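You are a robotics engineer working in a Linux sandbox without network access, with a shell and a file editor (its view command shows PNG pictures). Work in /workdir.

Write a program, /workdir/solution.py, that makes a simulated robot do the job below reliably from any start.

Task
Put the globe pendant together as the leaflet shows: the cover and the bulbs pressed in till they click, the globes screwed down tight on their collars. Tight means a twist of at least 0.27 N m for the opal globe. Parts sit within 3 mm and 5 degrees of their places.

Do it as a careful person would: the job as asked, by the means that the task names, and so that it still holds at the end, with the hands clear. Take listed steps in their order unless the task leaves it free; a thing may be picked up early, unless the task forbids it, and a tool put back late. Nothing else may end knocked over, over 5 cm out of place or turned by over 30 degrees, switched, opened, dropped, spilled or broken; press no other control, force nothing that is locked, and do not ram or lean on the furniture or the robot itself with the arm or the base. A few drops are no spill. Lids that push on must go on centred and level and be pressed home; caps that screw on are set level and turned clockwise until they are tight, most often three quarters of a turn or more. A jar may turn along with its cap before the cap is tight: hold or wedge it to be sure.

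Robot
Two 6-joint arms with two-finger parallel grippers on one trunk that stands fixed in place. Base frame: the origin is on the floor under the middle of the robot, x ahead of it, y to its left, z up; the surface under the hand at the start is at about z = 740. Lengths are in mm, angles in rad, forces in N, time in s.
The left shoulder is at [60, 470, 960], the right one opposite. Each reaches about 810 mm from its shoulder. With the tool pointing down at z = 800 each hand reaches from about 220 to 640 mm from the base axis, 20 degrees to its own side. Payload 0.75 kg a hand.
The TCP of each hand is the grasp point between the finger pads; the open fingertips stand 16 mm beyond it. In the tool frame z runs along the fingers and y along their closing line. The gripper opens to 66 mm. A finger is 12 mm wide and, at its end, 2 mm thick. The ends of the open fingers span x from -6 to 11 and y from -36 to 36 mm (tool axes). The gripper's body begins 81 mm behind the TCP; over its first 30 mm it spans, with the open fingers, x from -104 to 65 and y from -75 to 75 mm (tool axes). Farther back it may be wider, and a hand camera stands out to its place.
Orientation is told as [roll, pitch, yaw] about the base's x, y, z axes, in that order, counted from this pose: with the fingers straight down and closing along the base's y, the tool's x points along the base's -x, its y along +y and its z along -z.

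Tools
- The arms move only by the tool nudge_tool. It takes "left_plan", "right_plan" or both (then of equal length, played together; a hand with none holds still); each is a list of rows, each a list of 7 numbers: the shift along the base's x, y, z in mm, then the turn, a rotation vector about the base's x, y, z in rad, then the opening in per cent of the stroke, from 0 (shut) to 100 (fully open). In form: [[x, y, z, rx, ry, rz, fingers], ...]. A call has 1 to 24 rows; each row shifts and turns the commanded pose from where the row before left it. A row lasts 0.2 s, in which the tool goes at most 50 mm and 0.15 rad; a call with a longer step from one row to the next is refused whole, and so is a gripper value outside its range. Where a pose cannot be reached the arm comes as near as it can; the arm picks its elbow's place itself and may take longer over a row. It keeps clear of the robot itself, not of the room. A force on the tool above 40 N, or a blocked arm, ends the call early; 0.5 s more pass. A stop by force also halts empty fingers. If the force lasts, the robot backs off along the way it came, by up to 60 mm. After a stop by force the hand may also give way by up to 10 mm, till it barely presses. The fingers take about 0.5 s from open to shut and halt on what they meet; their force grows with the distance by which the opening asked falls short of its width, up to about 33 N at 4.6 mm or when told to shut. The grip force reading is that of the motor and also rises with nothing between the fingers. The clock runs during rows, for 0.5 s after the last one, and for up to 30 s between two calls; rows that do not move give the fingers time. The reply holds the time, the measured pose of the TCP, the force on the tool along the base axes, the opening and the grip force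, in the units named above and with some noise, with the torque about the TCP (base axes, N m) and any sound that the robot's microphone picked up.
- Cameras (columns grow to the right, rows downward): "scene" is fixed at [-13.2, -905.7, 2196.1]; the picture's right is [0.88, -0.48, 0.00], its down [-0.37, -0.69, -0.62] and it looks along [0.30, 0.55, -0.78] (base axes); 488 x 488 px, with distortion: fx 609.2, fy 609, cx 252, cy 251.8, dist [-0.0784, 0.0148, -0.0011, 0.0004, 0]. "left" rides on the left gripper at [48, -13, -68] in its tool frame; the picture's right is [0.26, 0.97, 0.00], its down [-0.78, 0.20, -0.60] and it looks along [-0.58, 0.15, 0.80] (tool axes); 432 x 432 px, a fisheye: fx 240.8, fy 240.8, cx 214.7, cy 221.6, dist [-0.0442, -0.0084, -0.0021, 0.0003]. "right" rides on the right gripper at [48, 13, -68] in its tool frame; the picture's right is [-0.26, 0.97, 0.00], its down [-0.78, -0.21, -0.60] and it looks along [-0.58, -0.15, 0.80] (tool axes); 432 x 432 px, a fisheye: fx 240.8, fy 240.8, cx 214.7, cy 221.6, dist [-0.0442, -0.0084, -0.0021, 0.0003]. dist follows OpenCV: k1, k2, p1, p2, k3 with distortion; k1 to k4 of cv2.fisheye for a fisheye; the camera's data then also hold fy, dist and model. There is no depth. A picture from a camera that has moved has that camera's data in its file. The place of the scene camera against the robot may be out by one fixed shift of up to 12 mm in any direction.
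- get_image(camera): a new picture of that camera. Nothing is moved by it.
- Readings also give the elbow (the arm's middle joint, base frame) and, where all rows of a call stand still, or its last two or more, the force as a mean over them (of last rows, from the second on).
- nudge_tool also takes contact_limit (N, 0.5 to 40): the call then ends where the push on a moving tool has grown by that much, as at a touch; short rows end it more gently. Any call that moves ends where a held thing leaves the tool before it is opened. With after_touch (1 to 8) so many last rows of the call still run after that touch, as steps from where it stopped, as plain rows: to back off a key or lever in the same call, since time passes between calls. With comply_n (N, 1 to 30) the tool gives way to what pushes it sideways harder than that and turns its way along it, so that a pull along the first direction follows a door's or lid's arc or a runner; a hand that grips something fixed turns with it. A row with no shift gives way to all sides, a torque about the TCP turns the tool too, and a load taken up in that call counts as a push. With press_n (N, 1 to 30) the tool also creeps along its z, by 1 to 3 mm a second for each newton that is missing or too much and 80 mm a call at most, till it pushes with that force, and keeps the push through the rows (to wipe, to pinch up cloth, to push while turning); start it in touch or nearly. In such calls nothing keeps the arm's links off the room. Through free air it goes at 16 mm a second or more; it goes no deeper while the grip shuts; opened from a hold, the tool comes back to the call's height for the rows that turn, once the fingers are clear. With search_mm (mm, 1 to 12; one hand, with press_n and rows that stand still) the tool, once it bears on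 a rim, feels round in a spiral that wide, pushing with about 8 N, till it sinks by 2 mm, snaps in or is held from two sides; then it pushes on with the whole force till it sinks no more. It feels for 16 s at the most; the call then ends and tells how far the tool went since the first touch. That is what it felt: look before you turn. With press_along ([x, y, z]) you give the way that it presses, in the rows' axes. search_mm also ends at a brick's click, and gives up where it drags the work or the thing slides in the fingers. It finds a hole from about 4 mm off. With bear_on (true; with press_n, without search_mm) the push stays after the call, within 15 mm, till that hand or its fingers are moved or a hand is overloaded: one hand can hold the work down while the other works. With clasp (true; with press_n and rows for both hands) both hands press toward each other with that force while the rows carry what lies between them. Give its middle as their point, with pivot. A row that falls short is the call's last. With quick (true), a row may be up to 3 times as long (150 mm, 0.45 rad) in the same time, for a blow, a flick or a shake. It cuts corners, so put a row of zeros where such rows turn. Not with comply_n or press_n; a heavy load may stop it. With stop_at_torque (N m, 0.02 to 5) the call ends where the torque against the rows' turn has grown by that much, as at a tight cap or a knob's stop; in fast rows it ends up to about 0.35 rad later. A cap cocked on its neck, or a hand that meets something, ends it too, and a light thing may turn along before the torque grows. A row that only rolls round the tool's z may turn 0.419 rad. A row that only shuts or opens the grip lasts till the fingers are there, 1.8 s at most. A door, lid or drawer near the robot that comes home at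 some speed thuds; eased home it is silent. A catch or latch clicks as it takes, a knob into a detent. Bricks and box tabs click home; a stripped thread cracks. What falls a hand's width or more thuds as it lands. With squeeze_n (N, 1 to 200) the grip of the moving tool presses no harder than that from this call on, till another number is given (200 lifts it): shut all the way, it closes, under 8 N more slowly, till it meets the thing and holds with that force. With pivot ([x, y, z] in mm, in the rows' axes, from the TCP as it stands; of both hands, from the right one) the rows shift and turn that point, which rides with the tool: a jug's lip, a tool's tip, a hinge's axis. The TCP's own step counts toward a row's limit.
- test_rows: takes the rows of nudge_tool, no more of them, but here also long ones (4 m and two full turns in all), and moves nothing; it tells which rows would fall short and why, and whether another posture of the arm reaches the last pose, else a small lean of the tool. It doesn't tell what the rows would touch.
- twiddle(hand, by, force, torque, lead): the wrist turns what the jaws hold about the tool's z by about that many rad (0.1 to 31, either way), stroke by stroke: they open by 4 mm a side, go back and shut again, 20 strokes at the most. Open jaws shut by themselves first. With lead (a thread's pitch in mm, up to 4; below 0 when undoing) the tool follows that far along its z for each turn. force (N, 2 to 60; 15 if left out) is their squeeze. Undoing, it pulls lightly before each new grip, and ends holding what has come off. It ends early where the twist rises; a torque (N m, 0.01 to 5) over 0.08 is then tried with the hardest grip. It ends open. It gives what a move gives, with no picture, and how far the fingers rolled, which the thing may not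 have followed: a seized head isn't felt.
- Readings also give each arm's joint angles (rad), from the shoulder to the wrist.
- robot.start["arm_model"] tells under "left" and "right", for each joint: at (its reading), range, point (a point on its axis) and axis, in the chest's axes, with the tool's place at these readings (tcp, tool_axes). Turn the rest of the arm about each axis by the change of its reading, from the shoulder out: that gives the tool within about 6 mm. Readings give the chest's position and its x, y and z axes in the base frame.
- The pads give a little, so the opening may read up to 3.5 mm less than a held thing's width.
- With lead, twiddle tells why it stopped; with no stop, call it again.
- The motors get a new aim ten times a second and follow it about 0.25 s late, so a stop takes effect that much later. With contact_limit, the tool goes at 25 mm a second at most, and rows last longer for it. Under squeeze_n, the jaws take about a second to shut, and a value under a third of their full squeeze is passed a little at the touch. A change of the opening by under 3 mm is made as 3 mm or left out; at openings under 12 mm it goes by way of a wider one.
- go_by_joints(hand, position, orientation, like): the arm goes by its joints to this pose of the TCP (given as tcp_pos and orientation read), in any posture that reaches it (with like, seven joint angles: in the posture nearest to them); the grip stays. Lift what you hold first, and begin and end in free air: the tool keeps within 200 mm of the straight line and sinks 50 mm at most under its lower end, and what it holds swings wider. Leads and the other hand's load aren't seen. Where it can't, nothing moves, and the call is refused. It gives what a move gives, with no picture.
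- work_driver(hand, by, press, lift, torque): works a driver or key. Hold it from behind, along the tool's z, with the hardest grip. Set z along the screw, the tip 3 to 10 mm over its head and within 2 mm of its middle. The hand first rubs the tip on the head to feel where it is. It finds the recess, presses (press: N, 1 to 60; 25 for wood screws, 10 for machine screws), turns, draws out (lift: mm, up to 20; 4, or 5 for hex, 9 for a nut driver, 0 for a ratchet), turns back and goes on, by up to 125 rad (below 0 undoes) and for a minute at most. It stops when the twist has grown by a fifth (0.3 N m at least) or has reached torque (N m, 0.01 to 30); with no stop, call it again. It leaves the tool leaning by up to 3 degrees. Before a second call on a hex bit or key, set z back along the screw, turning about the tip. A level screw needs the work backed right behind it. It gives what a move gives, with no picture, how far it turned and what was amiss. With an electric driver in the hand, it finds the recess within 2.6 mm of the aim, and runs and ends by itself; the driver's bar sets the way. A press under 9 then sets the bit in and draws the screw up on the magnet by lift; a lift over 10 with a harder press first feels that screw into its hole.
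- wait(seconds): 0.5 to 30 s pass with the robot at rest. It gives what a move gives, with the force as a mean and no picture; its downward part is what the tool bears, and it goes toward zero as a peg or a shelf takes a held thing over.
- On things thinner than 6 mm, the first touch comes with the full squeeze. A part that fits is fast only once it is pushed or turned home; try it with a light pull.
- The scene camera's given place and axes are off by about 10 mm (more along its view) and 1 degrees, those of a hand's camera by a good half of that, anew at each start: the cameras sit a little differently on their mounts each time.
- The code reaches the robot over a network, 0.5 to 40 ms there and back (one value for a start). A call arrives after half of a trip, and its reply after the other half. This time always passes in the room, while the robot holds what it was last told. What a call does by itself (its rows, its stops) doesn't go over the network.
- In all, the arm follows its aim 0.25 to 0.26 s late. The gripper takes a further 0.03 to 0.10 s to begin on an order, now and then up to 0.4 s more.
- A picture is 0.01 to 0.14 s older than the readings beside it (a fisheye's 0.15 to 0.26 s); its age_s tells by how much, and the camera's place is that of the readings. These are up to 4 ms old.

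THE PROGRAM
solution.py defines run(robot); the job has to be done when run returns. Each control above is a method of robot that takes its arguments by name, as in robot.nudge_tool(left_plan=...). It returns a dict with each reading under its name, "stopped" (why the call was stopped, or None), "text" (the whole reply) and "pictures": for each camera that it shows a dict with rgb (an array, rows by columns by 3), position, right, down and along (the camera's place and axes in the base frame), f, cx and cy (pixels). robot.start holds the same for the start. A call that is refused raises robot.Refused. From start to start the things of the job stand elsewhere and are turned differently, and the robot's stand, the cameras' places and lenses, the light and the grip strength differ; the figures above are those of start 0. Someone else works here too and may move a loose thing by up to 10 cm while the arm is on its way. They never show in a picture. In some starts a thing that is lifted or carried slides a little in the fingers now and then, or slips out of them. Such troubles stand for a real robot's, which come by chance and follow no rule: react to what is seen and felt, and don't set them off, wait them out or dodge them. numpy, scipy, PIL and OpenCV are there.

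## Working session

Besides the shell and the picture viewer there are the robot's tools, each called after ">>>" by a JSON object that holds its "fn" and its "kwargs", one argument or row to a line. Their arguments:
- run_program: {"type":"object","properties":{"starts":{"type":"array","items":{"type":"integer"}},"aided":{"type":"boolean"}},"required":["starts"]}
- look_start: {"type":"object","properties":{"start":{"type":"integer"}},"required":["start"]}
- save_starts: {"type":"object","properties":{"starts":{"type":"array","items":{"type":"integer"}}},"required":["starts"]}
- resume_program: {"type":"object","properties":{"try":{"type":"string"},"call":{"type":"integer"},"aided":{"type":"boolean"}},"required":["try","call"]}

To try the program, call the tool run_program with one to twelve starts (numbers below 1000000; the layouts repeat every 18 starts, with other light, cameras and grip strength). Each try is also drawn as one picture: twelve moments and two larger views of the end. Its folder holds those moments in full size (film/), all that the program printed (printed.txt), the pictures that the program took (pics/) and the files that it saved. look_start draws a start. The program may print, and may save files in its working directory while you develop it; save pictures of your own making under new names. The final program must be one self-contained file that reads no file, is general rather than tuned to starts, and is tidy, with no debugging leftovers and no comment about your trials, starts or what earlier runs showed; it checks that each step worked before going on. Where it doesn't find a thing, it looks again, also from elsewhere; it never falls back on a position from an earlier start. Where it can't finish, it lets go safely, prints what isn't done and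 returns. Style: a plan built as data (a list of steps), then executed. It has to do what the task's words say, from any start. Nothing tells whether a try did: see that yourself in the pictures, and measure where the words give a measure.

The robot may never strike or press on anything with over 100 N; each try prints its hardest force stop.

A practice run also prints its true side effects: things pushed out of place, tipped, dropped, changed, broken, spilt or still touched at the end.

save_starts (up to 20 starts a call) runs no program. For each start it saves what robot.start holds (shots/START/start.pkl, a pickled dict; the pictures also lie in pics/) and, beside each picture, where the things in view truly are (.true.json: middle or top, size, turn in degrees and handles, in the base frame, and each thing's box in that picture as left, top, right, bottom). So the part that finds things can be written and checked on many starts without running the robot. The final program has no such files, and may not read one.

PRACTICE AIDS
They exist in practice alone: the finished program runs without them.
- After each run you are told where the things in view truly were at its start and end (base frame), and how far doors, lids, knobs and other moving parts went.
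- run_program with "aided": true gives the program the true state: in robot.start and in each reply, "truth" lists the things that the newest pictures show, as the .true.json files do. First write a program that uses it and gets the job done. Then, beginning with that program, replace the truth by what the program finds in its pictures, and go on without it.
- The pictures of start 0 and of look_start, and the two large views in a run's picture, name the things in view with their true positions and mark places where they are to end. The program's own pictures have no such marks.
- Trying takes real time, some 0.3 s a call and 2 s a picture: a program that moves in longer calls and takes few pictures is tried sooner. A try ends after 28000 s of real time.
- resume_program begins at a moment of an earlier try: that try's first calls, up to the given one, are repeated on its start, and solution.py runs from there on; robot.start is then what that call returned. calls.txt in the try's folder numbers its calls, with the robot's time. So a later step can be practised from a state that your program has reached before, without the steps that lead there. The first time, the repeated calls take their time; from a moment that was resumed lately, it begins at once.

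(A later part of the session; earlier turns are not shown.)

>>> {"fn": "run_program", "kwargs": {
  "starts": [2,3,14,17,15,7],
  "aided": true
}}

```text
start 2: the program ran to its end; ended at 1108 s after 802 calls; force stops 0; side effects: none; picture: runs/018_start2/film.png
truly, at the start (base frame, mm): pendant canopy middle [562.0, 60.0, 803.0], turned -103.0 degrees; brass collar middle [377.0, -81.0, 744.0], turned 108.0 degrees; brass collar middle [343.0, 192.0, 744.0], turned -68.0 degrees; brass collar middle [331.0, 117.0, 744.0], turned -58.0 degrees; brass collar middle [348.0, 314.0, 744.0], turned -101.0 degrees; terminal cover middle [254.0, -151.0, 750.0], turned 40.0 degrees; capsule bulb middle [409.0, -389.0, 761.0], turned 45.0 degrees; opal globe middle [408.0, 93.0, 772.0], turned -38.0 degrees; capsule bulb middle [570.0, -330.0, 761.0], turned -33.0 degrees; opal globe middle [580.0, 427.0, 786.0], turned -123.0 degrees; capsule bulb middle [413.0, -14.0, 761.0], turned 19.0 degrees; opal globe middle [492.0, 329.0, 772.0], turned -105.0 degrees; capsule bulb middle [419.0, -193.0, 761.0], turned 98.0 degrees; opal globe middle [482.0, 483.0, 772.0], turned 21.0 degrees; bulb holder middle [490.0, -270.0, 750.0], turned -90.0 degrees
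truly, at the end (base frame, mm): pendant canopy middle [563.0, 57.0, 803.0], turned -103.0 degrees; brass collar middle [531.0, -89.0, 819.0], turned 155.0 degrees; brass collar middle [577.0, 115.0, 854.0], turned 34.0 degrees; terminal cover middle [254.0, -151.0, 750.0], turned 40.0 degrees; opal globe middle [530.0, -89.0, 856.0], turned 129.0 degrees; capsule bulb middle [570.0, -330.0, 761.0], turned -33.0 degrees; opal globe middle [580.0, 427.0, 786.0], turned -123.0 degrees; opal globe middle [492.0, 329.0, 772.0], turned -105.0 degrees; capsule bulb middle [419.0, -193.0, 761.0], turned 98.0 degrees; opal globe middle [576.0, 116.0, 891.0], turned 102.0 degrees; bulb holder middle [490.0, -270.0, 750.0], turned -90.0 degrees; globe holder middle [588.0, 411.0, 752.0], turned -65.0 degrees
While trying to collar 0: things round a collar have moved.
The pendant is put together.
real 1811 s, cpu 47 s, 802 calls, 96 pics (144 s)

start 3: the program ran to its end; ended at 1139 s after 807 calls; force stops 0; side effects: none; picture: runs/018_start3/film.png
truly, at the start (base frame, mm): pendant canopy middle [549.0, 115.0, 803.0], turned 88.0 degrees; brass collar middle [449.0, 250.0, 744.0], turned -177.0 degrees; brass collar middle [282.0, 46.0, 744.0], turned 130.0 degrees; brass collar middle [386.0, 112.0, 744.0], turned 154.0 degrees; brass collar middle [434.0, 26.0, 744.0], turned 30.0 degrees; terminal cover middle [341.0, -82.0, 750.0], turned 64.0 degrees; capsule bulb middle [628.0, -104.0, 761.0], turned -35.0 degrees; opal globe middle [417.0, 423.0, 786.0], turned 38.0 degrees; capsule bulb middle [430.0, -303.0, 761.0], turned -117.0 degrees; opal globe middle [488.0, 538.0, 772.0], turned 91.0 degrees; capsule bulb middle [365.0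, 45.0, 761.0], turned 36.0 degrees; opal globe middle [340.0, 239.0, 772.0], turned 63.0 degrees; capsule bulb middle [468.0, -345.0, 761.0], turned 88.0 degrees; opal globe middle [616.0, 522.0, 772.0], turned -24.0 degrees; bulb holder middle [384.0, -241.0, 750.0], turned -81.0 degrees; globe holder middle [495.0, 410.0, 752.0], turned -90.0 degrees
truly, at the end (base frame, mm): pendant canopy middle [518.0, 125.0, 803.0], turned 59.0 degrees; brass collar middle [550.0, 177.0, 854.0], turned 93.0 degrees; brass collar middle [282.0, 46.0, 744.0], turned 130.0 degrees; brass collar middle [386.0, 112.0, 744.0], turned 154.0 degrees; brass collar middle [441.0, -3.0, 819.0], turned -19.0 degrees; terminal cover middle [341.0, -82.0, 750.0], turned 64.0 degrees; capsule bulb middle [628.0, -104.0, 761.0], turned -35.0 degrees; opal globe middle [417.0, 423.0, 786.0], turned 38.0 degrees; capsule bulb middle [430.0, -303.0, 761.0], turned -117.0 degrees; opal globe middle [550.0, 177.0, 891.0], turned -148.0 degrees; opal globe middle [441.0, -3.0, 856.0], turned -123.0 degrees; opal globe middle [616.0, 522.0, 772.0], turned -24.0 degrees; globe holder middle [495.0, 410.0, 752.0], turned -90.0 degrees; bulb holder middle [384.0, -241.0, 750.0], turned -81.0 degrees
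While trying to globe 0: things round a globe have moved.
While trying to screw 3: the canopy is no longer where it was.
The pendant is put together.
real 1812 s, cpu 66 s, 807 calls, 118 pics (176 s)

start 14: the program ran to its end; ended at 1185 s after 877 calls; force stops 1, the hardest at 40 N; side effects: none; picture: runs/018_start14/film.png
truly, at the start (base frame, mm): pendant canopy middle [610.0, -114.0, 803.0], turned -86.0 degrees; brass collar middle [388.0, -54.0, 744.0], turned 123.0 degrees; brass collar middle [319.0, 198.0, 744.0], turned 113.0 degrees; brass collar middle [507.0, -105.0, 744.0], turned -89.0 degrees; brass collar middle [463.0, -21.0, 744.0], turned 79.0 degrees; terminal cover middle [591.0, -389.0, 750.0], turned -59.0 degrees; capsule bulb middle [532.0, -421.0, 761.0], turned -162.0 degrees; opal globe middle [638.0, 320.0, 772.0], turned -79.0 degrees; capsule bulb middle [359.0, -111.0, 761.0], turned -105.0 degrees; opal globe middle [413.0, 290.0, 786.0], turned -66.0 degrees; capsule bulb middle [474.0, -518.0, 761.0], turned 118.0 degrees; opal globe middle [530.0, 227.0, 786.0], turned -42.0 degrees; capsule bulb middle [469.0, -349.0, 761.0], turned -127.0 degrees; opal globe middle [353.0, 35.0, 772.0], turned 63.0 degrees; bulb holder middle [423.0, -259.0, 750.0], turned -71.0 degrees; globe holder middle [457.0, 273.0, 752.0], turned -89.0 degrees
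truly, at the end (base frame, mm): pendant canopy middle [606.0, -114.0, 803.0], turned -85.0 degrees; brass collar middle [602.0, -54.0, 854.0], turned 13.0 degrees; brass collar middle [619.0, -263.0, 819.0], turned -108.0 degrees; brass collar middle [463.0, -21.0, 744.0], turned 79.0 degrees; terminal cover middle [591.0, -389.0, 750.0], turned -59.0 degrees; capsule bulb middle [300.0, -512.0, 748.0], turned -85.0 degrees; opal globe middle [638.0, 320.0, 772.0], turned -79.0 degrees; capsule bulb middle [359.0, -111.0, 761.0], turned -105.0 degrees; opal globe middle [413.0, 290.0, 786.0], turned -66.0 degrees; opal globe middle [601.0, -54.0, 891.0], turned -165.0 degrees; opal globe middle [619.0, -263.0, 856.0], turned -25.0 degrees; bulb holder middle [423.0, -259.0, 750.0], turned -71.0 degrees; globe holder middle [457.0, 273.0, 752.0], turned -89.0 degrees
While trying to bulb 3: the right arm was stopped: stopped in row 4 (right hand): the force on the tool passed its limit at 40 N (the readings are from after the stop); the commanded pose is now the measured one.
While trying to bulb 3: things round a bulb have moved.
The pendant is put together.
real 1913 s, cpu 54 s, 877 calls, 117 pics (174 s)

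start 17: the program ran to its end; ended at 1132 s after 806 calls; force stops 1, the hardest at 40 N; side effects: none; picture: runs/018_start17/film.png
truly, at the start (base frame, mm): pendant canopy middle [514.0, -51.0, 803.0], turned -90.0 degrees; brass collar middle [364.0, -163.0, 744.0], turned 110.0 degrees; brass collar middle [357.0, 107.0, 744.0], turned -57.0 degrees; brass collar middle [604.0, -170.0, 744.0], turned 170.0 degrees; brass collar middle [279.0, 5.0, 744.0], turned -11.0 degrees; terminal cover middle [405.0, -94.0, 750.0], turned 11.0 degrees; capsule bulb middle [466.0, -503.0, 761.0], turned 83.0 degrees; opal globe middle [386.0, 368.0, 772.0], turned 94.0 degrees; capsule bulb middle [390.0, -433.0, 761.0], turned -107.0 degrees; opal globe middle [546.0, 375.0, 772.0], turned 169.0 degrees; capsule bulb middle [428.0, -294.0, 761.0], turned -35.0 degrees; opal globe middle [432.0, 270.0, 786.0], turned -71.0 degrees; capsule bulb middle [558.0, -448.0, 761.0], turned 126.0 degrees; opal globe middle [635.0, 216.0, 772.0], turned -161.0 degrees; bulb holder middle [545.0, -357.0, 750.0], turned -105.0 degrees; globe holder middle [472.0, 260.0, 752.0], turned -87.0 degrees
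truly, at the end (base frame, mm): pendant canopy middle [511.0, -48.0, 803.0], turned -91.0 degrees; brass collar middle [364.0, -163.0, 744.0], turned 110.0 degrees; brass collar middle [511.0, 12.0, 854.0], turned -67.0 degrees; brass collar middle [507.0, -198.0, 819.0], turned 148.0 degrees; terminal cover middle [405.0, -94.0, 750.0], turned 11.0 degrees; opal globe middle [386.0, 368.0, 772.0], turned 94.0 degrees; capsule bulb middle [390.0, -433.0, 761.0], turned -107.0 degrees; opal globe middle [512.0, 12.0, 891.0], turned -144.0 degrees; opal globe middle [432.0, 270.0, 786.0], turned -71.0 degrees; capsule bulb middle [558.0, -448.0, 761.0], turned 126.0 degrees; opal globe middle [507.0, -198.0, 856.0], turned 122.0 degrees; globe holder middle [472.0, 260.0, 752.0], turned -87.0 degrees; bulb holder middle [545.0, -357.0, 750.0], turned -105.0 degrees
While trying to bulb 0: the right arm was stopped: stopped in row 4 (right hand): the force on the tool passed its limit at 40 N (the readings are from after the stop); the commanded pose is now the measured one.
The pendant is put together.
real 1723 s, cpu 53 s, 806 calls, 110 pics (168 s)

start 15: the program ran to its end; ended at 1210 s after 871 calls; force stops 0; side effects: none; picture: runs/018_start15/film.png
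truly, at the start (base frame, mm): pendant canopy middle [608.0, -117.0, 803.0], turned -85.0 degrees; brass collar middle [398.0, 228.0, 744.0], turned -67.0 degrees; brass collar middle [484.0, -131.0, 744.0], turned 121.0 degrees; brass collar middle [370.0, -170.0, 744.0], turned 104.0 degrees; brass collar middle [690.0, -466.0, 744.0], turned -40.0 degrees; terminal cover middle [347.0, -297.0, 750.0], turned -91.0 degrees; capsule bulb middle [462.0, -434.0, 761.0], turned -63.0 degrees; opal globe middle [562.0, 462.0, 768.0], turned 169.0 degrees; capsule bulb middle [369.0, -208.0, 761.0], turned 65.0 degrees; opal globe middle [670.0, 352.0, 772.0], turned 173.0 degrees; capsule bulb middle [673.0, -430.0, 761.0], turned 91.0 degrees; opal globe middle [725.0, 221.0, 772.0], turned -169.0 degrees; capsule bulb middle [433.0, -185.0, 761.0], turned -124.0 degrees; opal globe middle [420.0, 133.0, 772.0], turned 108.0 degrees; bulb holder middle [590.0, -420.0, 750.0], turned -90.0 degrees; globe holder middle [595.0, 210.0, 752.0], turned -90.0 degrees
truly, at the end (base frame, mm): pendant canopy middle [609.0, -118.0, 803.0], turned -84.0 degrees; brass collar middle [398.0, 228.0, 744.0], turned -67.0 degrees; brass collar middle [484.0, -131.0, 744.0], turned 121.0 degrees; brass collar middle [603.0, -59.0, 854.0], turned -103.0 degrees; brass collar middle [626.0, -267.0, 819.0], turned 30.0 degrees; terminal cover middle [347.0, -297.0, 750.0], turned -91.0 degrees; opal globe middle [562.0, 462.0, 768.0], turned 169.0 degrees; capsule bulb middle [369.0, -208.0, 761.0], turned 65.0 degrees; opal globe middle [603.0, -59.0, 891.0], turned 98.0 degrees; opal globe middle [725.0, 221.0, 772.0], turned -169.0 degrees; capsule bulb middle [433.0, -185.0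, 761.0], turned -124.0 degrees; opal globe middle [626.0, -267.0, 856.0], turned 29.0 degrees; bulb holder middle [590.0, -420.0, 750.0], turned -90.0 degrees; globe holder middle [595.0, 210.0, 752.0], turned -90.0 degrees
The pendant is put together.
real 2250 s, cpu 32 s, 871 calls, 72 pics (111 s)

start 7: the program ran to its end; ended at 867 s after 635 calls; force stops 0; side effects: none; picture: runs/018_start7/film.png
truly, at the start (base frame, mm): pendant canopy middle [514.0, -39.0, 803.0], turned -89.0 degrees; brass collar middle [329.0, 184.0, 744.0], turned 5.0 degrees; brass collar middle [615.0, 43.0, 744.0], turned -165.0 degrees; brass collar middle [316.0, -246.0, 744.0], turned 150.0 degrees; brass collar middle [615.0, -347.0, 744.0], turned 36.0 degrees; terminal cover middle [677.0, -241.0, 750.0], turned 34.0 degrees; capsule bulb middle [508.0, -522.0, 761.0], turned -45.0 degrees; opal globe middle [353.0, 259.0, 772.0], turned -130.0 degrees; capsule bulb middle [445.0, -257.0, 761.0], turned 109.0 degrees; opal globe middle [464.0, 395.0, 772.0], turned -8.0 degrees; capsule bulb middle [427.0, -68.0, 761.0], turned -5.0 degrees; opal globe middle [339.0, 13.0, 772.0], turned 16.0 degrees; capsule bulb middle [603.0, -185.0, 761.0], turned -45.0 degrees; opal globe middle [614.0, 323.0, 772.0], turned -83.0 degrees; bulb holder middle [490.0, -370.0, 750.0], turned -90.0 degrees; globe holder middle [495.0, 260.0, 752.0], turned -90.0 degrees
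truly, at the end (base frame, mm): pendant canopy middle [513.0, -39.0, 803.0], turned -89.0 degrees; brass collar middle [513.0, 21.0, 854.0], turned -65.0 degrees; brass collar middle [516.0, -189.0, 819.0], turned 31.0 degrees; brass collar middle [316.0, -246.0, 744.0], turned 150.0 degrees; brass collar middle [615.0, -347.0, 744.0], turned 36.0 degrees; terminal cover middle [677.0, -241.0, 750.0], turned 34.0 degrees; opal globe middle [353.0, 259.0, 772.0], turned -130.0 degrees; capsule bulb middle [445.0, -257.0, 761.0], turned 109.0 degrees; opal globe middle [513.0, 21.0, 891.0], turned 106.0 degrees; opal globe middle [515.0, -189.0, 856.0], turned -30.0 degrees; capsule bulb middle [603.0, -185.0, 761.0], turned -45.0 degrees; opal globe middle [614.0, 323.0, 772.0], turned -83.0 degrees; bulb holder middle [490.0, -370.0, 750.0], turned -90.0 degrees; globe holder middle [495.0, 260.0, 752.0], turned -90.0 degrees
The pendant is put together.
real 1480 s, cpu 33 s, 635 calls, 77 pics (116 s)
```

```bash
cd /workdir && ls && wc -l src/* && cat src/d_arm.py
```

```text
build.py
cal.pkl
ed.py
exp
fr.py
lib.py
mont.py
mounts.pkl
o1
o2
obs.pkl
par.sh
pics
runs
shots
solution.py
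src
src_bak1
src_old
start0
t.py
t0.py
t1.py
t10.py
t11.py
t12.py
t2.py
t3.py
t4.py
t5.py
t6.py
t7.py
t8.py
t9.py
ta.py
tb.py
th.py
th2.py
tp.py
trace.py
trace2.py
truth.pkl
tt.py
v
   169 src/a_geo.py
   253 src/b_things.py
   156 src/c_view.py
   173 src/d_arm.py
   130 src/e_find.py
   181 src/f_world.py
    69 src/g_close.py
   288 src/h_plan.py
   197 src/i_bench.py
   305 src/j_job.py
    68 src/z_dev.py
  1989 total
# -------------------------------------------------------------------------------------------------------- arms

STROKE = 66.0
FRICTION = 3.5  # N: what the force reading shows while a hand sinks through free air
TIP = np.array([3.0, 0, 10])
MOUNTS = {"left": frame([47.7, -12.7, -67.2], turn([-0.5438, -0.4183, 1.2641])),
          "right": frame([47.7, 12.7, -67.2], turn([-0.4485, -0.5822, 1.7592]))}


class Arm:
    """One arm, driven by where its tool truly is.

    errors holds the joints' offsets, the shoulder's shift, and the camera's shift and turn on its mount.
    Each joint's command leads the joint by its lag (friction holds it back by up to its play), by its sag under
    the arm's weight, and by the strain with which it exerts a load.
    """
    STIFFNESS = np.array([43, 265, 227, 78, 37, 10.4])
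    PLAY = np.array([2.5, 11.5, 7.0, 3.0, 2.5, 2.5]) / 1000

    def __init__(self, robot, hand):
        self.robot, self.hand, self.side = robot, hand, SIDE[hand]
        self.chain = Chain(np.add(robot.start["chest position"], robot.start["arm_model"][hand]["point"][1]))
        self.table_colour = table_colour(robot.start["pictures"][hand])
        self.errors = np.zeros(15)
        self.lag, self.strain = np.zeros(6), np.zeros(6)
        self.opening, self.held, self.way_out, self.heard = STROKE, None, [], ""
        self.read(robot.start)

    def read(self, reply):
        axes = Rotation.from_euler("xyz", reply[self.hand + "_orientation"]).as_matrix() @ tool_axes(0)
        coarse = np.delete(reply[self.hand + "_joint angles"], 2) * [-self.side, 1, 1, -self.side, 1, -self.side]
        fine = self.chain.joints(frame(reply[self.hand + "_tcp_pos"], axes))
        self.q = fine if np.abs(fine - coarse).max() < 0.1 else coarse
        self.width = reply[self.hand + "_width"]
        self.force, self.moment = np.array(reply[self.hand + "_force"]), np.array(reply[self.hand + "_moment"])

    def call(self, name, **arguments):
        try:
            return getattr(self.robot, name)(**arguments)
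        except self.robot.Refused as refusal:
            raise Setback(f"{name} was refused: {refusal}") from refusal

    def look(self):
        self.read(self.call("wait", seconds=0.5))
        return View(self.call("get_image", camera=self.hand)["pictures"][self.hand], self)

    def pose_at(self, q, errors=None):
        errors = self.errors if errors is None else errors
        return shifted(self.chain.pose(q + errors[:6]), errors[6:9])

    def mount(self):
        return varied(MOUNTS[self.hand], self.errors[9:])

    @property
    def pose(self):
        return self.pose_at(self.q)

    def joints(self, pose):
        return self.chain.joints(shifted(pose, -self.errors[6:9])) - self.errors[:6]

    def jacobian(self, q, point):
        """How a point of the tool shifts, and the tool turns, with each joint."""
        elbow, wrist, axes, tool = self.chain.links(q + self.errors[:6])
        pivots = np.array([self.chain.shoulder, self.chain.shoulder, elbow, wrist, wrist, wrist])
        return np.vstack([np.cross(axes, apply(tool, point) - pivots).T, axes.T])

    def bend(self, q, force, point):
        """How far the commands must lead the soft joints to exert a force at a point of the tool."""
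        return self.jacobian(q, point)[:3].T @ force / 1000 / self.STIFFNESS

    def sag(self, q):
        elbow = -5 * Chain.UPPER * np.sin(q[1] + Chain.KINK) * np.eye(6)[1] / 1000 / self.STIFFNESS
        return elbow + self.bend(q, 9.6 * UP, [0, 0, 13.5 - Chain.HAND])

    def nudge(self, rows, **options):
        reply = self.call("nudge_tool", **{self.hand + "_plan": [[*row, 100 * self.opening / STROKE] for row in rows]},
                          **options)
        self.read(reply)
        self.heard += str(reply.get("heard") or "")
        if reply.get("heard"): note("HEARD", reply["heard"])  # dev
        if reply["stopped"]:
            self.lag, self.strain = np.zeros(6), np.zeros(6)
            if "search_mm" not in options:
                raise Setback(f"the {self.hand} arm was stopped: {reply['stopped']}")

    def follow(self, path, speed=190.0, force=np.zeros(3), point=TIP):
        """Go through joint angles that lie close together, easing in and out; end with a force on the point."""
        path = np.array([self.q, *path])
        poses = self.chain.pose(path)
        legs = [max(apart(a, b), 1e-6) for a, b in zip(poses, poses[1:])]
        way = np.r_[0, np.cumsum(np.maximum(legs, 130 * np.abs(np.diff(path, axis=0)).max(1)))]
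        strain = self.bend(path[-1], force, point)
        winding = apart(*self.chain.pose(self.q + [self.strain, strain]))
        strides = np.zeros(0)
        while strides.sum() < way[-1] + 0.5 * winding:
            k = np.arange(len(strides) + 1)
            strides = np.minimum(0.2 * speed, np.minimum(10 + 12 * k, 3 + 8 * k[::-1] ** 1.5))
        shares = np.r_[0, np.cumsum(strides)] / strides.sum()
        steps = np.stack([np.interp(shares * way[-1], way, joint) for joint in path.T], 1)
        aims = [self.q + self.sag(self.q) + self.lag * self.PLAY + self.strain]
        for before, step, share in zip(steps, steps[1:], shares[1:]):
            self.lag = np.where(np.abs(step - before) > 0.0004, np.sign(step - before), self.lag)
            aims.append(step + self.sag(step) + self.lag * self.PLAY + (1 - share) * self.strain + share * strain)
        poses = self.chain.pose(np.array(aims))
        rows = [[*(b - a)[:3, 3], *turn_of(b @ inverse(a))] for a, b in zip(poses, poses[1:])]
        for part in np.array_split(rows, -(-len(rows) // 24)):
            self.nudge(part.tolist())
        self.strain = strain + (path[-1] - self.q) * force.any()

    def track(self, *poses):
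        """Joint angles along straight lines through poses of the tool."""
        steps = []
        for a, b in zip(poses, poses[1:]):
            count = int(apart(a, b) / 10) + 1
            steps += [between(a, b, (k + 1) / count) for k in range(count)]
        return self.joints(np.array(steps))

    def glide(self, *poses, **manner):
        return self.follow(self.track(self.pose, *poses), **manner)

    def miss(self, goal, point=TIP):
        return np.r_[apply(goal, point) - apply(self.pose, point), turn_of(goal @ inverse(self.pose))]

    def creep(self, across, drop, point):
        """Take a short step without turning, with the waist's play taken up; tell by how much it fell short."""
        q, step = self.q, np.r_[across, -drop]
        waist, lag = self.jacobian(q, [0, 0, -Chain.HAND])[:3, 0], self.lag[0]
        way = np.sign(step @ waist) if abs(step @ unit(waist)) > 0.28 else lag
        self.nudge([[*(step + 0.8 * self.PLAY[0] * (way - lag) * waist), 0, 0, 0]])
        self.lag = np.r_[way, np.where(np.abs(self.q - q) > 0.004, np.sign(self.q - q), self.lag)[1:]]
        return step + self.miss(self.pose_at(q), point)[:3]

    def give(self, point):
        """How far the tool yields to a load of one newton."""
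        return self.jacobian(self.q, point)[2] @ self.bend(self.q, UP, point)

    def lower(self, goal, point=TIP, gate=0.0, across=1.0, way=UP):
        """Creep down along a way to a pose, or till something holds the hand up; tell how far is left.

        At the gate's height over the pose the hand lingers till it is no more than so far off to the side.
        It never rises, for friction makes the tool stray whenever the joints turn back.
        """
        for _ in range(40):
            miss = self.miss(goal, point)[:3]
            aside, left = (miss - way * miss[2] / way[2])[:2], -miss[2]
            if norm(aside) > across and gate - 1.5 < left < gate + 3:
                across, drop = across + 0.15, max(0.6 * (left - gate), 0.3)
            elif left > 0.5:
                drop = min(0.6 * (left + self.give(point)), 4)
            else:
                break
            short = self.creep(0.6 * np.clip(aside, -5, 5) - drop * way[:2] / way[2], drop, point)
            note("   lower", self.miss(goal, point)[:3], self.force, "%.1f" % drop)  # dev
            if self.force[2] > FRICTION + 2.5 and -short[2] > 0.3 * drop:
                break
        return -self.miss(goal, point)[2]

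    def relax(self):
        """Stop pressing on whatever the hand bears on."""
        if self.strain.any():
            self.glide(self.pose, speed=50)
        for _ in range(5):
            if self.force[2] > FRICTION:
                self.creep((0, 0), -0.6 * min(self.force[2] - 1, 8) * self.give(TIP), TIP)

    def grip(self, opening):
        self.opening = float(np.clip(opening, 0, STROKE))
        self.nudge([[0] * 6])

    def feel_about(self, reach):
        """Rub what is held round on a rim till it sinks in."""
        self.nudge([[0] * 6] * 2, press_n=8, search_mm=reach, press_along=[0, 0, -1])
        self.lag, self.strain = np.zeros(6), self.bend(self.q, -8 * UP, TIP)
```

```bash
cd /workdir && cat src/i_bench.py src/j_job.py
```

```text
# ------------------------------------------------------------------------------------- looking about and carrying

# Where a hand hovers to survey its half of the table: x, y outward, heading and lean in degrees. It rests at the last.
SURVEY = [(270, 500, -80, -10), (310, 60, 0, -10), (420, 110, -30, 20), (350, 230, -20, -20), (560, 230, -70, 5),
          (595, 380, -80, -10), (610, 480, -20, 0), (560, 470, -110, -20), (400, 480, 10, -15), (300, 420, 50, -10)]
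ELSEWHERE = np.array([(0, 0, 0, 0), (-15, 15, 25, 10), (10, -10, -25, 15), (0, 0, 10, 25)])


def survey_pose(arm, x, y, heading, lean):
    return frame([x, arm.side * y, TABLE + 225], tool_axes(arm.side * heading * DEG, lean * DEG))


class Bench:
    """Both arms at the table. One works at a time, while the other rests at its own side."""

    def __init__(self, robot):
        self.arms = [Arm(robot, hand) for hand in HANDS]
        self.busy, self.world, self.views, self.surveys = list(self.arms), World(), [], 0

    def withdraw(self, arm):
        way, arm.way_out = arm.way_out, []
        for stop in way:
            if stop[2, 3] > arm.pose[2, 3] + 3:
                arm.glide(stop, speed=110)

    def travel(self, arm, pose):
        self.withdraw(arm)
        arm.follow(Room(arm, self.world.things()).route(arm.joints(pose), arm.width, arm.held))

    def rest(self, but=None):
        for arm in [arm for arm in self.busy if arm is not but]:
            self.travel(arm, survey_pose(arm, *SURVEY[-1]))
            self.busy.remove(arm)

    def look_from(self, arm, pose):
        self.rest(but=arm)
        self.busy = [arm]
        self.travel(arm, pose)
        return arm.look()

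    def open_wide(self, arm):
        self.withdraw(arm)
        if arm.opening < STROKE:
            arm.grip(STROKE)

    def look_closely(self, arm, visit):
        self.open_wide(arm)
        arm.way_out = visit.way_out
        arm.glide(visit.way_out[0], visit.pose)
        return arm.look()

    def survey(self):
        """Look over the whole table, each time from somewhat different places."""
        stops = SURVEY + ELSEWHERE[self.surveys % len(ELSEWHERE)]
        self.surveys += 1
        self.rest()
        for arm in self.arms:
            self.open_wide(arm)
        self.views = [self.look_from(arm, survey_pose(arm, *stop)) for arm in self.arms for stop in stops]
        if not self.world.canopy:
            calibrate(self.arms, self.views)
        self.world.read(self.views)
        mark("world", [a.errors.copy() for a in self.arms], [(t.kind, t.pose, t.sure) for t in self.world.things()], self.world.bare, list(self.world.fitted))  # dev
        note("SURVEY", *[f"\n    {t.kind} {t.place} t{tilt(t.pose) / DEG:.0f} s{t.sure:.2f}" for t in self.world.things()[:3] + self.world.loose])  # dev

    def spot_again(self, part, view):
        """Correct a loose part's place by a new picture."""
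        views = [view.altered(leniency=1.0 if part.kind == "bulb" else 0.2)]
        fit = max((fit_thing(part, self.world.things(), views, doubts(4, 1, 1, 3), reaches)
                   for reaches in ((7, 4, 2), (20, 10, 5, 3, 2))), key=lambda fit: fit.sure)
        note("spot", part.kind, fit.place - part.place, fit.sure, fit.seen, fit.support)  # dev
        if fit.support < 0.45 or norm(fit.place - part.place) > 9 or self.world.has_changed(view, part.place):
            raise Setback(f"things round a {part.kind} have moved")
        part.pose = frame(fit.place, fit.pose[:3, :3] if part.kind == "cover" else part.pose[:3, :3])

    def spot_canopy(self, view, also=(), leeway=3.0):
        """The canopy's pose as this picture has it."""
        canopy, things = self.world.canopy, [*self.world.things(), *also]
        fit = max((fit_thing(canopy, things, [view], doubts(leeway, 2, 0.7, leeway / 2), reaches)
                   for reaches in ((8, 4, 2, 2), (16, 10, 5, 3, 2), (32, 20, 12, 6, 3, 2))), key=lambda fit: fit.sure)
        note("canopy", fit.place - canopy.place, turn_of(fit.pose @ inverse(canopy.pose)) / DEG, fit.sure, fit.seen)  # dev
        mark("canopy", canopy.pose, fit.pose, [(t.kind, t.pose) for t in things])  # dev
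        if fit.sure < 0.3:
            raise Setback("the canopy is no longer where it was")
        canopy.pose = frame([*fit.place[:2], TABLE], rot(2, bearing(fit.pose[:, 0])))
        return fit.pose

    def spot_held(self, arm, view):
        """Find how the part sits in the fingers, where it may have slid or turned."""
        held, outline = arm.held, DETAILS[arm.held.kind]
        if not any(-6 < arm.width - width < 2 for width in WIDTHS[held.kind]):
            raise Setback(f"the {held.kind} has slipped")
        views = [view.altered(pose=arm.mount(), clear=view.lens, leniency=2.0)]
        doubt = np.r_[1.5, 0.5, 1.5, (1.5 + 3 * np.abs(held.axis) * (held.kind == "bulb")) * DEG]
        firm = Fit(views, outline, held.pose, doubt * (0.12 if held.sure else 0.6), (5, 3, 2))
        guesses = [held.pose]
        if firm.support < 0.6:
            guesses += [varied(frame(TIP), [x, 0, z, 0, angle, 0]) @ frame(-TIP) @ held.pose
                        for x, z, angle in product((-8, -4, 0, 4), (-4, 0, 4, 8), np.arange(-3, 4) * 0.2)]
        slid = max((Fit(views, outline, guess, doubt * [2, 1, 2, 1, 3, 1], (10, 5, 3, 2)) for guess in guesses),
                   key=lambda fit: fit.hits * fit.support)
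        fit = slid if slid.hits > 1.2 * firm.hits and slid.support > max(firm.support + 0.1, 0.5) else firm
        note("held", fit.place - held.place, turn_of(fit.pose @ inverse(held.pose)) / DEG, fit.support, firm.hits, slid.hits, "w", arm.width, "SLID" * (fit is slid))  # dev
        mark("held", held.kind, held.pose, fit.pose)  # dev
        arm.held = Thing(held.kind, fit.pose, fit.support)
        return Thing(held.kind, arm.pose @ arm.held.pose)

    def inspect(self, part):
        """Look at a bulb or globe from low down, from as many sides as it takes to tell how it is turned."""
        distance, least = {"bulb": (45, 2), "globe": (75, 1)}[part.kind]
        far = [view for view in self.views if part.kind == "globe" and view.sees(part.place)]
        far, views = sorted(far, key=lambda view: norm(view.eye - part.place))[:4], []
        while len(views) < 4:
            arm, visit = plan_vantage(self.arms, self.world, part.place, distance, 45 * DEG, [v.eye for v in views])
            if not arm:
                break
            self.spot_again(part, self.look_from(arm, visit.way_out[1]))
            views.append(self.look_closely(arm, visit))
            self.spot_again(part, views[-1])
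            pose, clearness = study(part, self.world.things(), views + far)
            part.pose = self.world.at_rest(part, pose)
            note("inspect", part.kind, part.place, "t%.0f y%.0f" % (tilt(pose) / DEG, bearing(pose[:, 0]) / DEG), clearness, true(part.kind, part.place))  # dev
            if clearness > 1 and len(views) >= least + (clearness < 6 and part.kind == "globe"):
                break
        part.inspected = True

    def pick(self, move):
        arm, part = move.arm, move.part
        held, visit = inverse(move.pick.pose) @ part.pose, move.pick
        note("PICK", arm.hand, part.kind, part.place, "cost", move.cost, "lean %.0f->%.0f" % (lean_of(visit.pose) / DEG, lean_of(move.put.pose) / DEG), "open", visit.opening)  # dev
        self.spot_again(part, self.look_from(arm, visit.way_out[1]))
        arm.grip(visit.opening)
        arm.way_out = moved_to(visit, part.pose @ inverse(held)).way_out
        arm.glide(arm.way_out[0], speed=110)
        self.spot_again(part, arm.look())
        visit = moved_to(visit, part.pose @ inverse(held))
        if arm.lower(visit.pose, gate=PICK_RISE + 7, across=1.5, way=way_up(visit.pose)) > 3.5:
            raise Setback(f"the fingers did not get round the {part.kind}")
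        arm.grip(0)
        note("gripped", arm.width, arm.miss(visit.pose)[:3], true(part.kind, part.place))  # dev
        if not any(-6 < arm.width - width < 2 for width in WIDTHS[part.kind]):
            arm.grip(visit.opening)
            raise Setback(f"the fingers did not take the {part.kind}")
        self.world.loose.remove(part)
        arm.held = Thing(part.kind, inverse(arm.pose) @ part.pose, 0.0)
        arm.held.pose[1, 3] = 0
        self.withdraw(arm)
        self.spot_held(arm, arm.look())

    def release(self, arm, visit):
        arm.relax()
        arm.held, arm.way_out = None, moved_to(visit, arm.pose).way_out
        arm.grip(visit.opening)
        arm.glide(arm.way_out[0], speed=110)

    def put_down(self, move):
        arm, visit = move.arm, move.put
        view = self.look_from(arm, visit.way_out[1])
        part = self.spot_held(arm, view)
        if self.world.has_changed(view, move.goal[:3, 3], [part]):
            self.world.usable[norm((table_grid(0) - move.goal[:3, 3])[..., :2]) < 110] = 0
            raise Setback("the free place is no longer free")
        axes = swing((visit.pose @ arm.held.pose)[:3, 2], move.goal[:3, 2]) @ visit.pose[:3, :3]
        goal = pinned(move.goal[:3, 3], axes, arm.held.place)
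        arm.way_out = moved_to(visit, goal).way_out
        arm.glide(arm.way_out[0], shifted(goal, 7 * UP), speed=80)
        arm.lower(shifted(goal, -2.5 * UP), arm.held.place, across=9)
        part.pose, part.inspected = arm.pose @ arm.held.pose, tilt(move.goal) < 0.1
        part.pose[2, 3], part.parkings = move.goal[2, 3], move.part.parkings + 1
        self.release(arm, visit)
        self.world.loose.append(part)
        self.withdraw(arm)
        self.spot_again(part, arm.look())
        note("PARKED", part.kind, part.place, true(part.kind, part.place))  # dev

    def carry(self, move):
        """Carry a part to a free place; one that has not been inspected is inspected instead."""
        if move.part.kind in ("bulb", "globe") and not move.part.inspected:
            self.inspect(move.part)
        else:
            self.pick(move)
            self.put_down(move)

    def free_hands(self):
        """After a setback: set down what a hand still holds, or else let go and draw back."""
        for arm in self.arms:
            if arm.held and arm.width > min(WIDTHS[arm.held.kind]) / 2:
                self.withdraw(arm)
                part = Thing(arm.held.kind, arm.pose @ arm.held.pose)
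                move = plan_parking([arm], self.world, part) or plan_parking([arm], self.world, part, False)
                if not move:
                    raise Setback(f"there is no place to set the {part.kind} down")
                self.put_down(move)
            elif arm.opening == 0:
                arm.held = None
                arm.grip(arm.width + 12)
            self.withdraw(arm)
# ----------------------------------------------------------------------------------------------------- the job

CLICKING = ("cover", "bulb")
THREAD_TURN, THREAD_DROP = 745 * DEG, 4.5


class Job(Bench):
    def __init__(self, robot):
        super().__init__(robot)
        self.to_pull, self.turned = 2 * self.arms, np.zeros(len(SOCKETS))
        self.in_doubt = None

    def first_parking(self, parts, **manner):
        return next(filter(None, (plan_parking(self.arms, self.world, part, **manner) for part in parts)), None)

    def draw_canopy(self):
        """Draw one side of the canopy a little toward the robot, or first clear a part out of its way."""
        world, way = self.world, np.array([-28.0, 0, 0])
        swept = Solids([Thing("canopy", shifted(world.canopy.pose, 0.9 * (2 - len(self.to_pull) % 2) * way))])
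        in_way = [part for part in world.loose if swept.gap(part.place) < max(WIDTHS[part.kind]) / 2 + 12]
        if move := self.first_parking(in_way):
            return self.carry(move)
        arm = self.to_pull[0] if self.to_pull and not in_way else None
        if not arm or not (visits := plan_pull(arm, world, way)):
            if arm and (move := self.first_parking(part for part in world.loose if swept.gap(part.place) < 70)):
                return self.carry(move)
            raise Setback("a part is out of reach")
        self.to_pull.remove(arm)
        self.spot_canopy(self.look_from(arm, visits[0].way_out[1]))
        arm.grip(visits[0].opening)
        arm.way_out = visits[0].way_out
        arm.glide(arm.way_out[0], shifted(visits[0].pose, 3 * UP), speed=60)
        arm.lower(visits[0].pose, across=1.5)
        arm.grip(0)
        stem = apply(inverse(world.canopy.pose) @ arm.pose, TIP)
        for share in np.minimum(np.arange(1, 13) / 5, 1):
            arm.glide(shifted(visits[0].pose, share * way), speed=30, force=np.array([-7.0, 0, 0]) * share ** 0.3)
            arm.strain = arm.bend(arm.q, [-7.0, 0, 0], TIP) if share == 1 else arm.strain
            note("   pull", arm.miss(visits[1].pose)[:3], arm.force, arm.width, true("canopy", world.canopy.place))  # dev
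            if arm.miss(visits[1].pose)[0] > -2:
                break
        arm.glide(arm.pose, speed=40)
        pivot = apply(world.canopy.pose, [-2.6 * stem[0], 0, 0])
        spin = bearing(apply(arm.pose, TIP) - pivot) - bearing(apply(world.canopy.pose, stem) - pivot)
        world.canopy.pose = pinned(apply(arm.pose, TIP), rot(2, spin) @ world.canopy.pose[:3, :3], stem)
        self.release(arm, visits[1])
        self.withdraw(arm)
        self.spot_canopy(arm.look(), leeway=10)
        note("PULLED", world.canopy.place, bearing(world.canopy.pose[:, 0]) / DEG, true("canopy", world.canopy.place))  # dev

    def make_room(self):
        """Bring parts to the front that the hands could not reach past the canopy when their turn comes."""
        world, order = self.world, list(SEATS)
        for _ in range(24):
            stranded = [part for part in world.loose if not can_pick(self.arms, part, [
                world.canopy, *world.holders, *(Thing(kind, world.seat(kind, number))
                                                for kind in order[:order.index(part.kind) + 1]
                                                for number in range(len(SEATS[kind])))])]
            moves = [plan_parking(self.arms, world, part) for part in stranded]
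            move = min(filter(None, moves), key=lambda move: move.pick.cost, default=None)
            note("stranded", [(p.kind, p.place, m and round(float(m.pick.cost), 1)) for p, m in zip(stranded, moves)])  # dev
            if self.to_pull and (len(self.to_pull) % 2 or not all(move and move.pick.cost < 9 for move in moves)):
                self.draw_canopy()
            elif move:
                self.carry(move)
            else:
                return

    def next_move(self, kind, number):
        """The next move toward filling a seat, and whether it goes to the seat; else it goes to a free place."""
        world, seat = self.world, self.world.seat(kind, number)
        parts = [part for part in world.loose if part.kind == kind]
        parts = [part for part in parts if norm(part.place - seat[:3, 3]) < 25] or parts
        parts.sort(key=lambda part: -part.place[1] * seat[1, 3])
        if not parts:
            raised = [part for part in world.loose if part.kind == "globe" and part.place[2] > TABLE + 38]
            if self.surveys > 1 and (move := self.first_parking(raised)):
                return move, False
            raise Setback(f"no {kind} was found")
        on_seat = [part for part in world.loose if part.kind != kind and norm(part.place - seat[:3, 3]) < 45]
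        if move := self.first_parking(on_seat):
            return move, False
        if moves := list(filter(None, (plan_fitting(self.arms, world, part, seat) for part in parts))):
            return min(moves, key=lambda move: max(move.cost, 5) - 2 * move.part.inspected), True
        parts.sort(key=lambda part: not part.inspected)
        near = [other for place in [*(part.place for part in parts), seat[:3, 3]]
                for other in sorted(world.loose, key=lambda other: norm(other.place - place))
                if 0 < norm(other.place - place) < 130 and not other.parkings]
        return (self.first_parking([part for part in parts if not part.parkings or tilt(part.pose) > 0.2], seat=seat)
                or self.first_parking(other for part in parts for other in in_the_way(self.arms, world, part, seat)
                                      if other.parkings < 3)
                or self.first_parking([part for part in parts if 0 < part.parkings < 4], seat=seat)
                or self.first_parking([part for part in parts if tilt(part.pose) > 0.5], upright=False)
                or self.first_parking(near)), False

    def fetch(self, kind, number):
        """End with a part in a hand that can take it to the seat."""
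        for _ in range(16):
            move, to_seat = self.next_move(kind, number)
            if not move:
                self.draw_canopy()
            elif to_seat and (move.part.inspected or kind in ("cover", "collar")):
                self.pick(move)
                return move
            else:
                self.carry(move)
        raise Setback(f"no {kind} could be brought to its place")

    def aim(self, arm, view, planned, number):
        """The pose of the tool that seats the held part, by one picture of both; it is near the planned one."""
        kind = arm.held.kind
        seat = self.spot_canopy(view, [self.spot_held(arm, view)]) @ frame(SEATS[kind][number])
        axes = swing((planned @ arm.held.pose)[:3, 2], UP) @ planned[:3, :3]
        if kind in ("cover", "bulb"):
            axes = rot(2, wrap(bearing(seat[:, 0]) - bearing(axes @ arm.held.pose[:3, 0]), np.pi)) @ axes
        goal = pinned(seat[:3, 3], axes, arm.held.place)
        mark("aim", kind, number, seat, arm.pose, arm.held.pose)  # dev
        q = arm.joints(goal)
        if (arm.held.sure < 0.3 or apart(arm.pose_at(q), goal) > 1 or norm(turn_of(goal @ inverse(planned))) > 25 * DEG
                or Room(arm, self.world.things()).hand_gap(q, arm.width) < -1):
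            raise Setback(f"the {kind} has shifted too far in the fingers")
        return goal

    def push(self, arm, goal, point, force):
        """Bear down on the held part; tell how far it still is over its seat."""
        arm.glide(shifted(goal, -arm.miss(goal, point)[2] * UP), speed=25, force=-force * UP, point=point)
        note("   push", force, arm.miss(goal, point)[:3], arm.force, arm.heard, true(arm.held.kind, apply(goal, arm.held.place)))  # dev
        return -arm.miss(goal, point)[2]

    def enter(self, arm, goal, point, search):
        """Let the held part down from just over its seat; tell whether it went in."""
        kind = arm.held.kind
        depth = {"cover": 10, "collar": 10, "bulb": 5.5, "globe": 6.3}[kind]
        if arm.lower(goal, point, HOLDS[kind].rise + 2, 0.6 if kind == "bulb" else 0.9) > depth and search:
            arm.feel_about(search)
            note("   SEARCH", arm.miss(goal, point)[:3], [l for l in REC.log[-1][2]["text"].split("\n") if "touch" in l or "sank" in l], true(kind, apply(goal, arm.held.place)))  # dev
        return -arm.miss(goal, point)[2] < depth

    def press_home(self, arm, goal, point):
        goal = shifted(goal, -arm.miss(goal, point)[:3] * [1, 1, 0])
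        for force in range(9, 43, 3):
            if "snap" in arm.heard or norm(arm.force) > 33 or self.push(arm, goal, point, force) < -6:
                break
        return "snap" in arm.heard

    def is_seated(self, view, kind, number, height):
        """Whether a picture shows a part on its seat, or at most so high over it; the world takes note of it."""
        world = self.world
        seat = self.spot_canopy(view, leeway=6) @ frame(SEATS[kind][number])
        world.fitted = [other for other in world.fitted if other != (kind, number)]
        world.loose = [part for part in world.loose if part.kind != kind or norm(part.place - seat[:3, 3]) > 35]
        for doubt, reaches in (doubts(0.3, 4, 1, 2), (6, 3, 2)), (doubts(3, 4, 8, 8), (14, 8, 4, 2)):
            fit = max((fit_thing(Thing(kind, shifted(seat, rise * UP)), world.things(), [view.altered(leniency=0.4)],
                                 doubt, reaches, SEATED[kind]) for rise in (0, 4, 8, 12, 17)), key=lambda fit: fit.sure)
            off = fit.place - seat[:3, 3]
            note("CHECK", kind, number, off, "tilt", tilt(fit.pose) / DEG, fit.support, fit.seen, true(kind, seat[:3, 3]))  # dev
            if fit.support > 0.36 and norm(off[:2]) < 2.5 and -4 < off[2] < height + 3:
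                world.fitted.append((kind, number))
                self.in_doubt = None
                return True
        if fit.support > 0.5:
            world.loose.append(Thing(kind, fit.pose))
        return False

    def examine(self, kind, number, height):
        """Look at a seat from close by, with room left for whatever may be on it."""
        seat, world = self.world.seat(kind, number), self.world
        world.loose += [Thing(kind, shifted(seat, rise * UP)) for rise in (0, 15)]
        arm, visit = plan_vantage(self.arms, world, seat[:3, 3], 75 if kind == "globe" else 55, 35 * DEG)
        if not arm:
            raise Setback(f"there is no room to look at the {kind}")
        self.look_from(arm, visit.way_out[1])
        return self.is_seated(self.look_closely(arm, visit), kind, number, height)

    def check_seat(self, arm, kind, number, height):
        if not self.is_seated(arm.look(), kind, number, height) and not self.examine(kind, number, height):
            raise Setback(f"the {kind} does not sit right")

    def fit(self, kind, number):
        """Fetch a part and set it on its seat; press it home if it is one that clicks."""
        height = THREAD_DROP * (kind == "globe")
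        if self.in_doubt == (kind, number):
            self.examine(kind, number, height)
        if (kind, number) in self.world.fitted:
            return
        move = self.fetch(kind, number)
        arm, visit, self.in_doubt = move.arm, move.put, None
        goal = self.aim(arm, self.look_from(arm, visit.way_out[1]), visit.pose, number)
        for search in (3, 3, 5) if kind in CLICKING else (0, 0, 4):
            self.withdraw(arm)
            arm.way_out, arm.heard = moved_to(visit, goal).way_out, ""
            arm.glide(between(*arm.way_out, 0.25 if kind == "collar" else 0.1), speed=80)
            goal = self.aim(arm, arm.look(), visit.pose, number)
            arm.way_out, foot = moved_to(visit, goal).way_out, apply(arm.held.pose, -FOOT[kind] * UP)
            arm.glide(arm.way_out[0], speed=60)
            if self.enter(arm, goal, foot, search) and (kind not in CLICKING or self.press_home(arm, goal, foot)):
                break
            arm.relax()
        else:
            raise Setback(f"the {kind} did not go in")
        self.world.fitted.append((kind, number))
        self.turned[number], self.in_doubt = 0, (kind, number)
        self.release(arm, visit)
        self.check_seat(arm, kind, number, height)

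    def stroke(self, arm, number, pose_for, first, last):
        """Turn the gripped globe from one heading toward the other; tell whether it got tight."""
        heading = first
        while heading > last + 0.01:
            step = min(heading - last, (20 if self.turned[number] < THREAD_TURN - 70 * DEG else 4) * DEG)
            path = [pose_for(heading - share * step) for share in (0.33, 0.67, 1)]
            arm.glide(*path, force=-3 * UP, point=HOLDS["globe"].points[0])
            heading -= step
            self.turned[number] += step
            note("   turn %.0f" % (self.turned[number] / DEG), arm.moment[2], arm.width, arm.force, true("globe", self.world.seat("globe", number)[:3, 3]))  # dev
            # The reading includes the wrist's friction, so it must go well beyond what counts as tight.
            if arm.moment[2] > 0.75 - 0.25 * ramp(self.turned[number], THREAD_TURN + 2, THREAD_TURN + 5):
                return True
            if arm.width < 53.5:
                break
        return False

    def screw(self, number):
        """Screw a globe down, stroke by stroke, till a fresh grip too finds it tight."""
        self.fit("globe", number)
        if not (plan := plan_strokes(self.arms, self.world, number)):
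            raise Setback("there is no room to turn the globe")
        arm, lean, first, last, visit = plan
        point = HOLDS["globe"].points[0]
        centre = apply(self.spot_canopy(self.look_from(arm, visit.way_out[1])), SEATS["globe"][number])

        def pose_for(heading):
            height = THREAD_DROP * ramp(self.turned[number], THREAD_TURN, 0)
            return pinned(centre + height * UP, tool_axes(heading, lean), point)

        def heading_of(pose):
            return (first + last) / 2 + wrap(bearing(pose[:, 1]) - np.pi / 2 - (first + last) / 2)

        def swing_to(heading):
            arm.glide(*map(pose_for, np.linspace(heading_of(arm.pose), heading, 20)), speed=150)
            arm.lower(shifted(pose_for(heading), 1.5 * UP), point, across=1.2)

        arm.grip(STROKE)
        arm.way_out = moved_to(visit, pose_for(heading_of(visit.pose))).way_out
        arm.glide(shifted(arm.way_out[0], 8 * UP), speed=80)
        arm.glide(pose_for(heading_of(visit.pose)), speed=50)
        tight = 0
        while tight < 2:
            if self.turned[number] > 2.5 * THREAD_TURN:
                self.world.fitted.remove(("globe", number))
                raise Setback("the globe does not get tight")
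            swing_to(first)
            arm.grip(0)
            if arm.width < 52:
                raise Setback("the fingers did not take the globe")
            tight += self.stroke(arm, number, pose_for, first, last)
            arm.glide(arm.pose, speed=60)
            arm.grip(STROKE)
        swing_to(heading_of(visit.pose))
        self.withdraw(arm)
        self.in_doubt = ("globe", number)
        self.check_seat(arm, "globe", number, 0)

    def stand_clear(self):
        self.free_hands()
        self.rest()

    def attempt(self, step):
        """Do a step, looking at the table anew after each setback; tell whether it was done."""
        for count in range(7):
            try:
                if count and step.action is not Job.stand_clear:
                    self.free_hands()
                    self.survey()
                note("STEP", step.words)  # dev
                step.action(self, *step.arguments)
                return True
            except Setback as setback:
                note("SETBACK", setback)  # dev
                print(f"While trying to {step.words}: {setback}.")
        return False


Step = namedtuple("Step", "words action arguments", defaults=[()])
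STAND_CLEAR = Step("take the hands clear", Job.stand_clear)
PLAN = [
    Step("find the parts", Job.survey),
    Step("bring the parts within reach", Job.make_room),
    Step("press the cover on", Job.fit, ("cover", 0)),
    *(Step(f"set collar {n + 1} on", Job.fit, ("collar", n)) for n in range(4)),
    *(Step(f"press bulb {n + 1} in", Job.fit, ("bulb", n)) for n in range(4)),
    *(step for n in range(4) for step in (Step(f"set globe {n + 1} on", Job.fit, ("globe", n)),
                                          Step(f"screw globe {n + 1} tight", Job.screw, (n,)))),
    STAND_CLEAR,
]


def run(robot):
    job = Job(robot)
    for index, step in enumerate(PLAN):
        if not job.attempt(step):
            job.attempt(STAND_CLEAR)
            print("Not done: " + "; ".join(step.words for step in PLAN[index:-1] or PLAN[-1:]) + ".")
            return
    print("The pendant is put together.")
```

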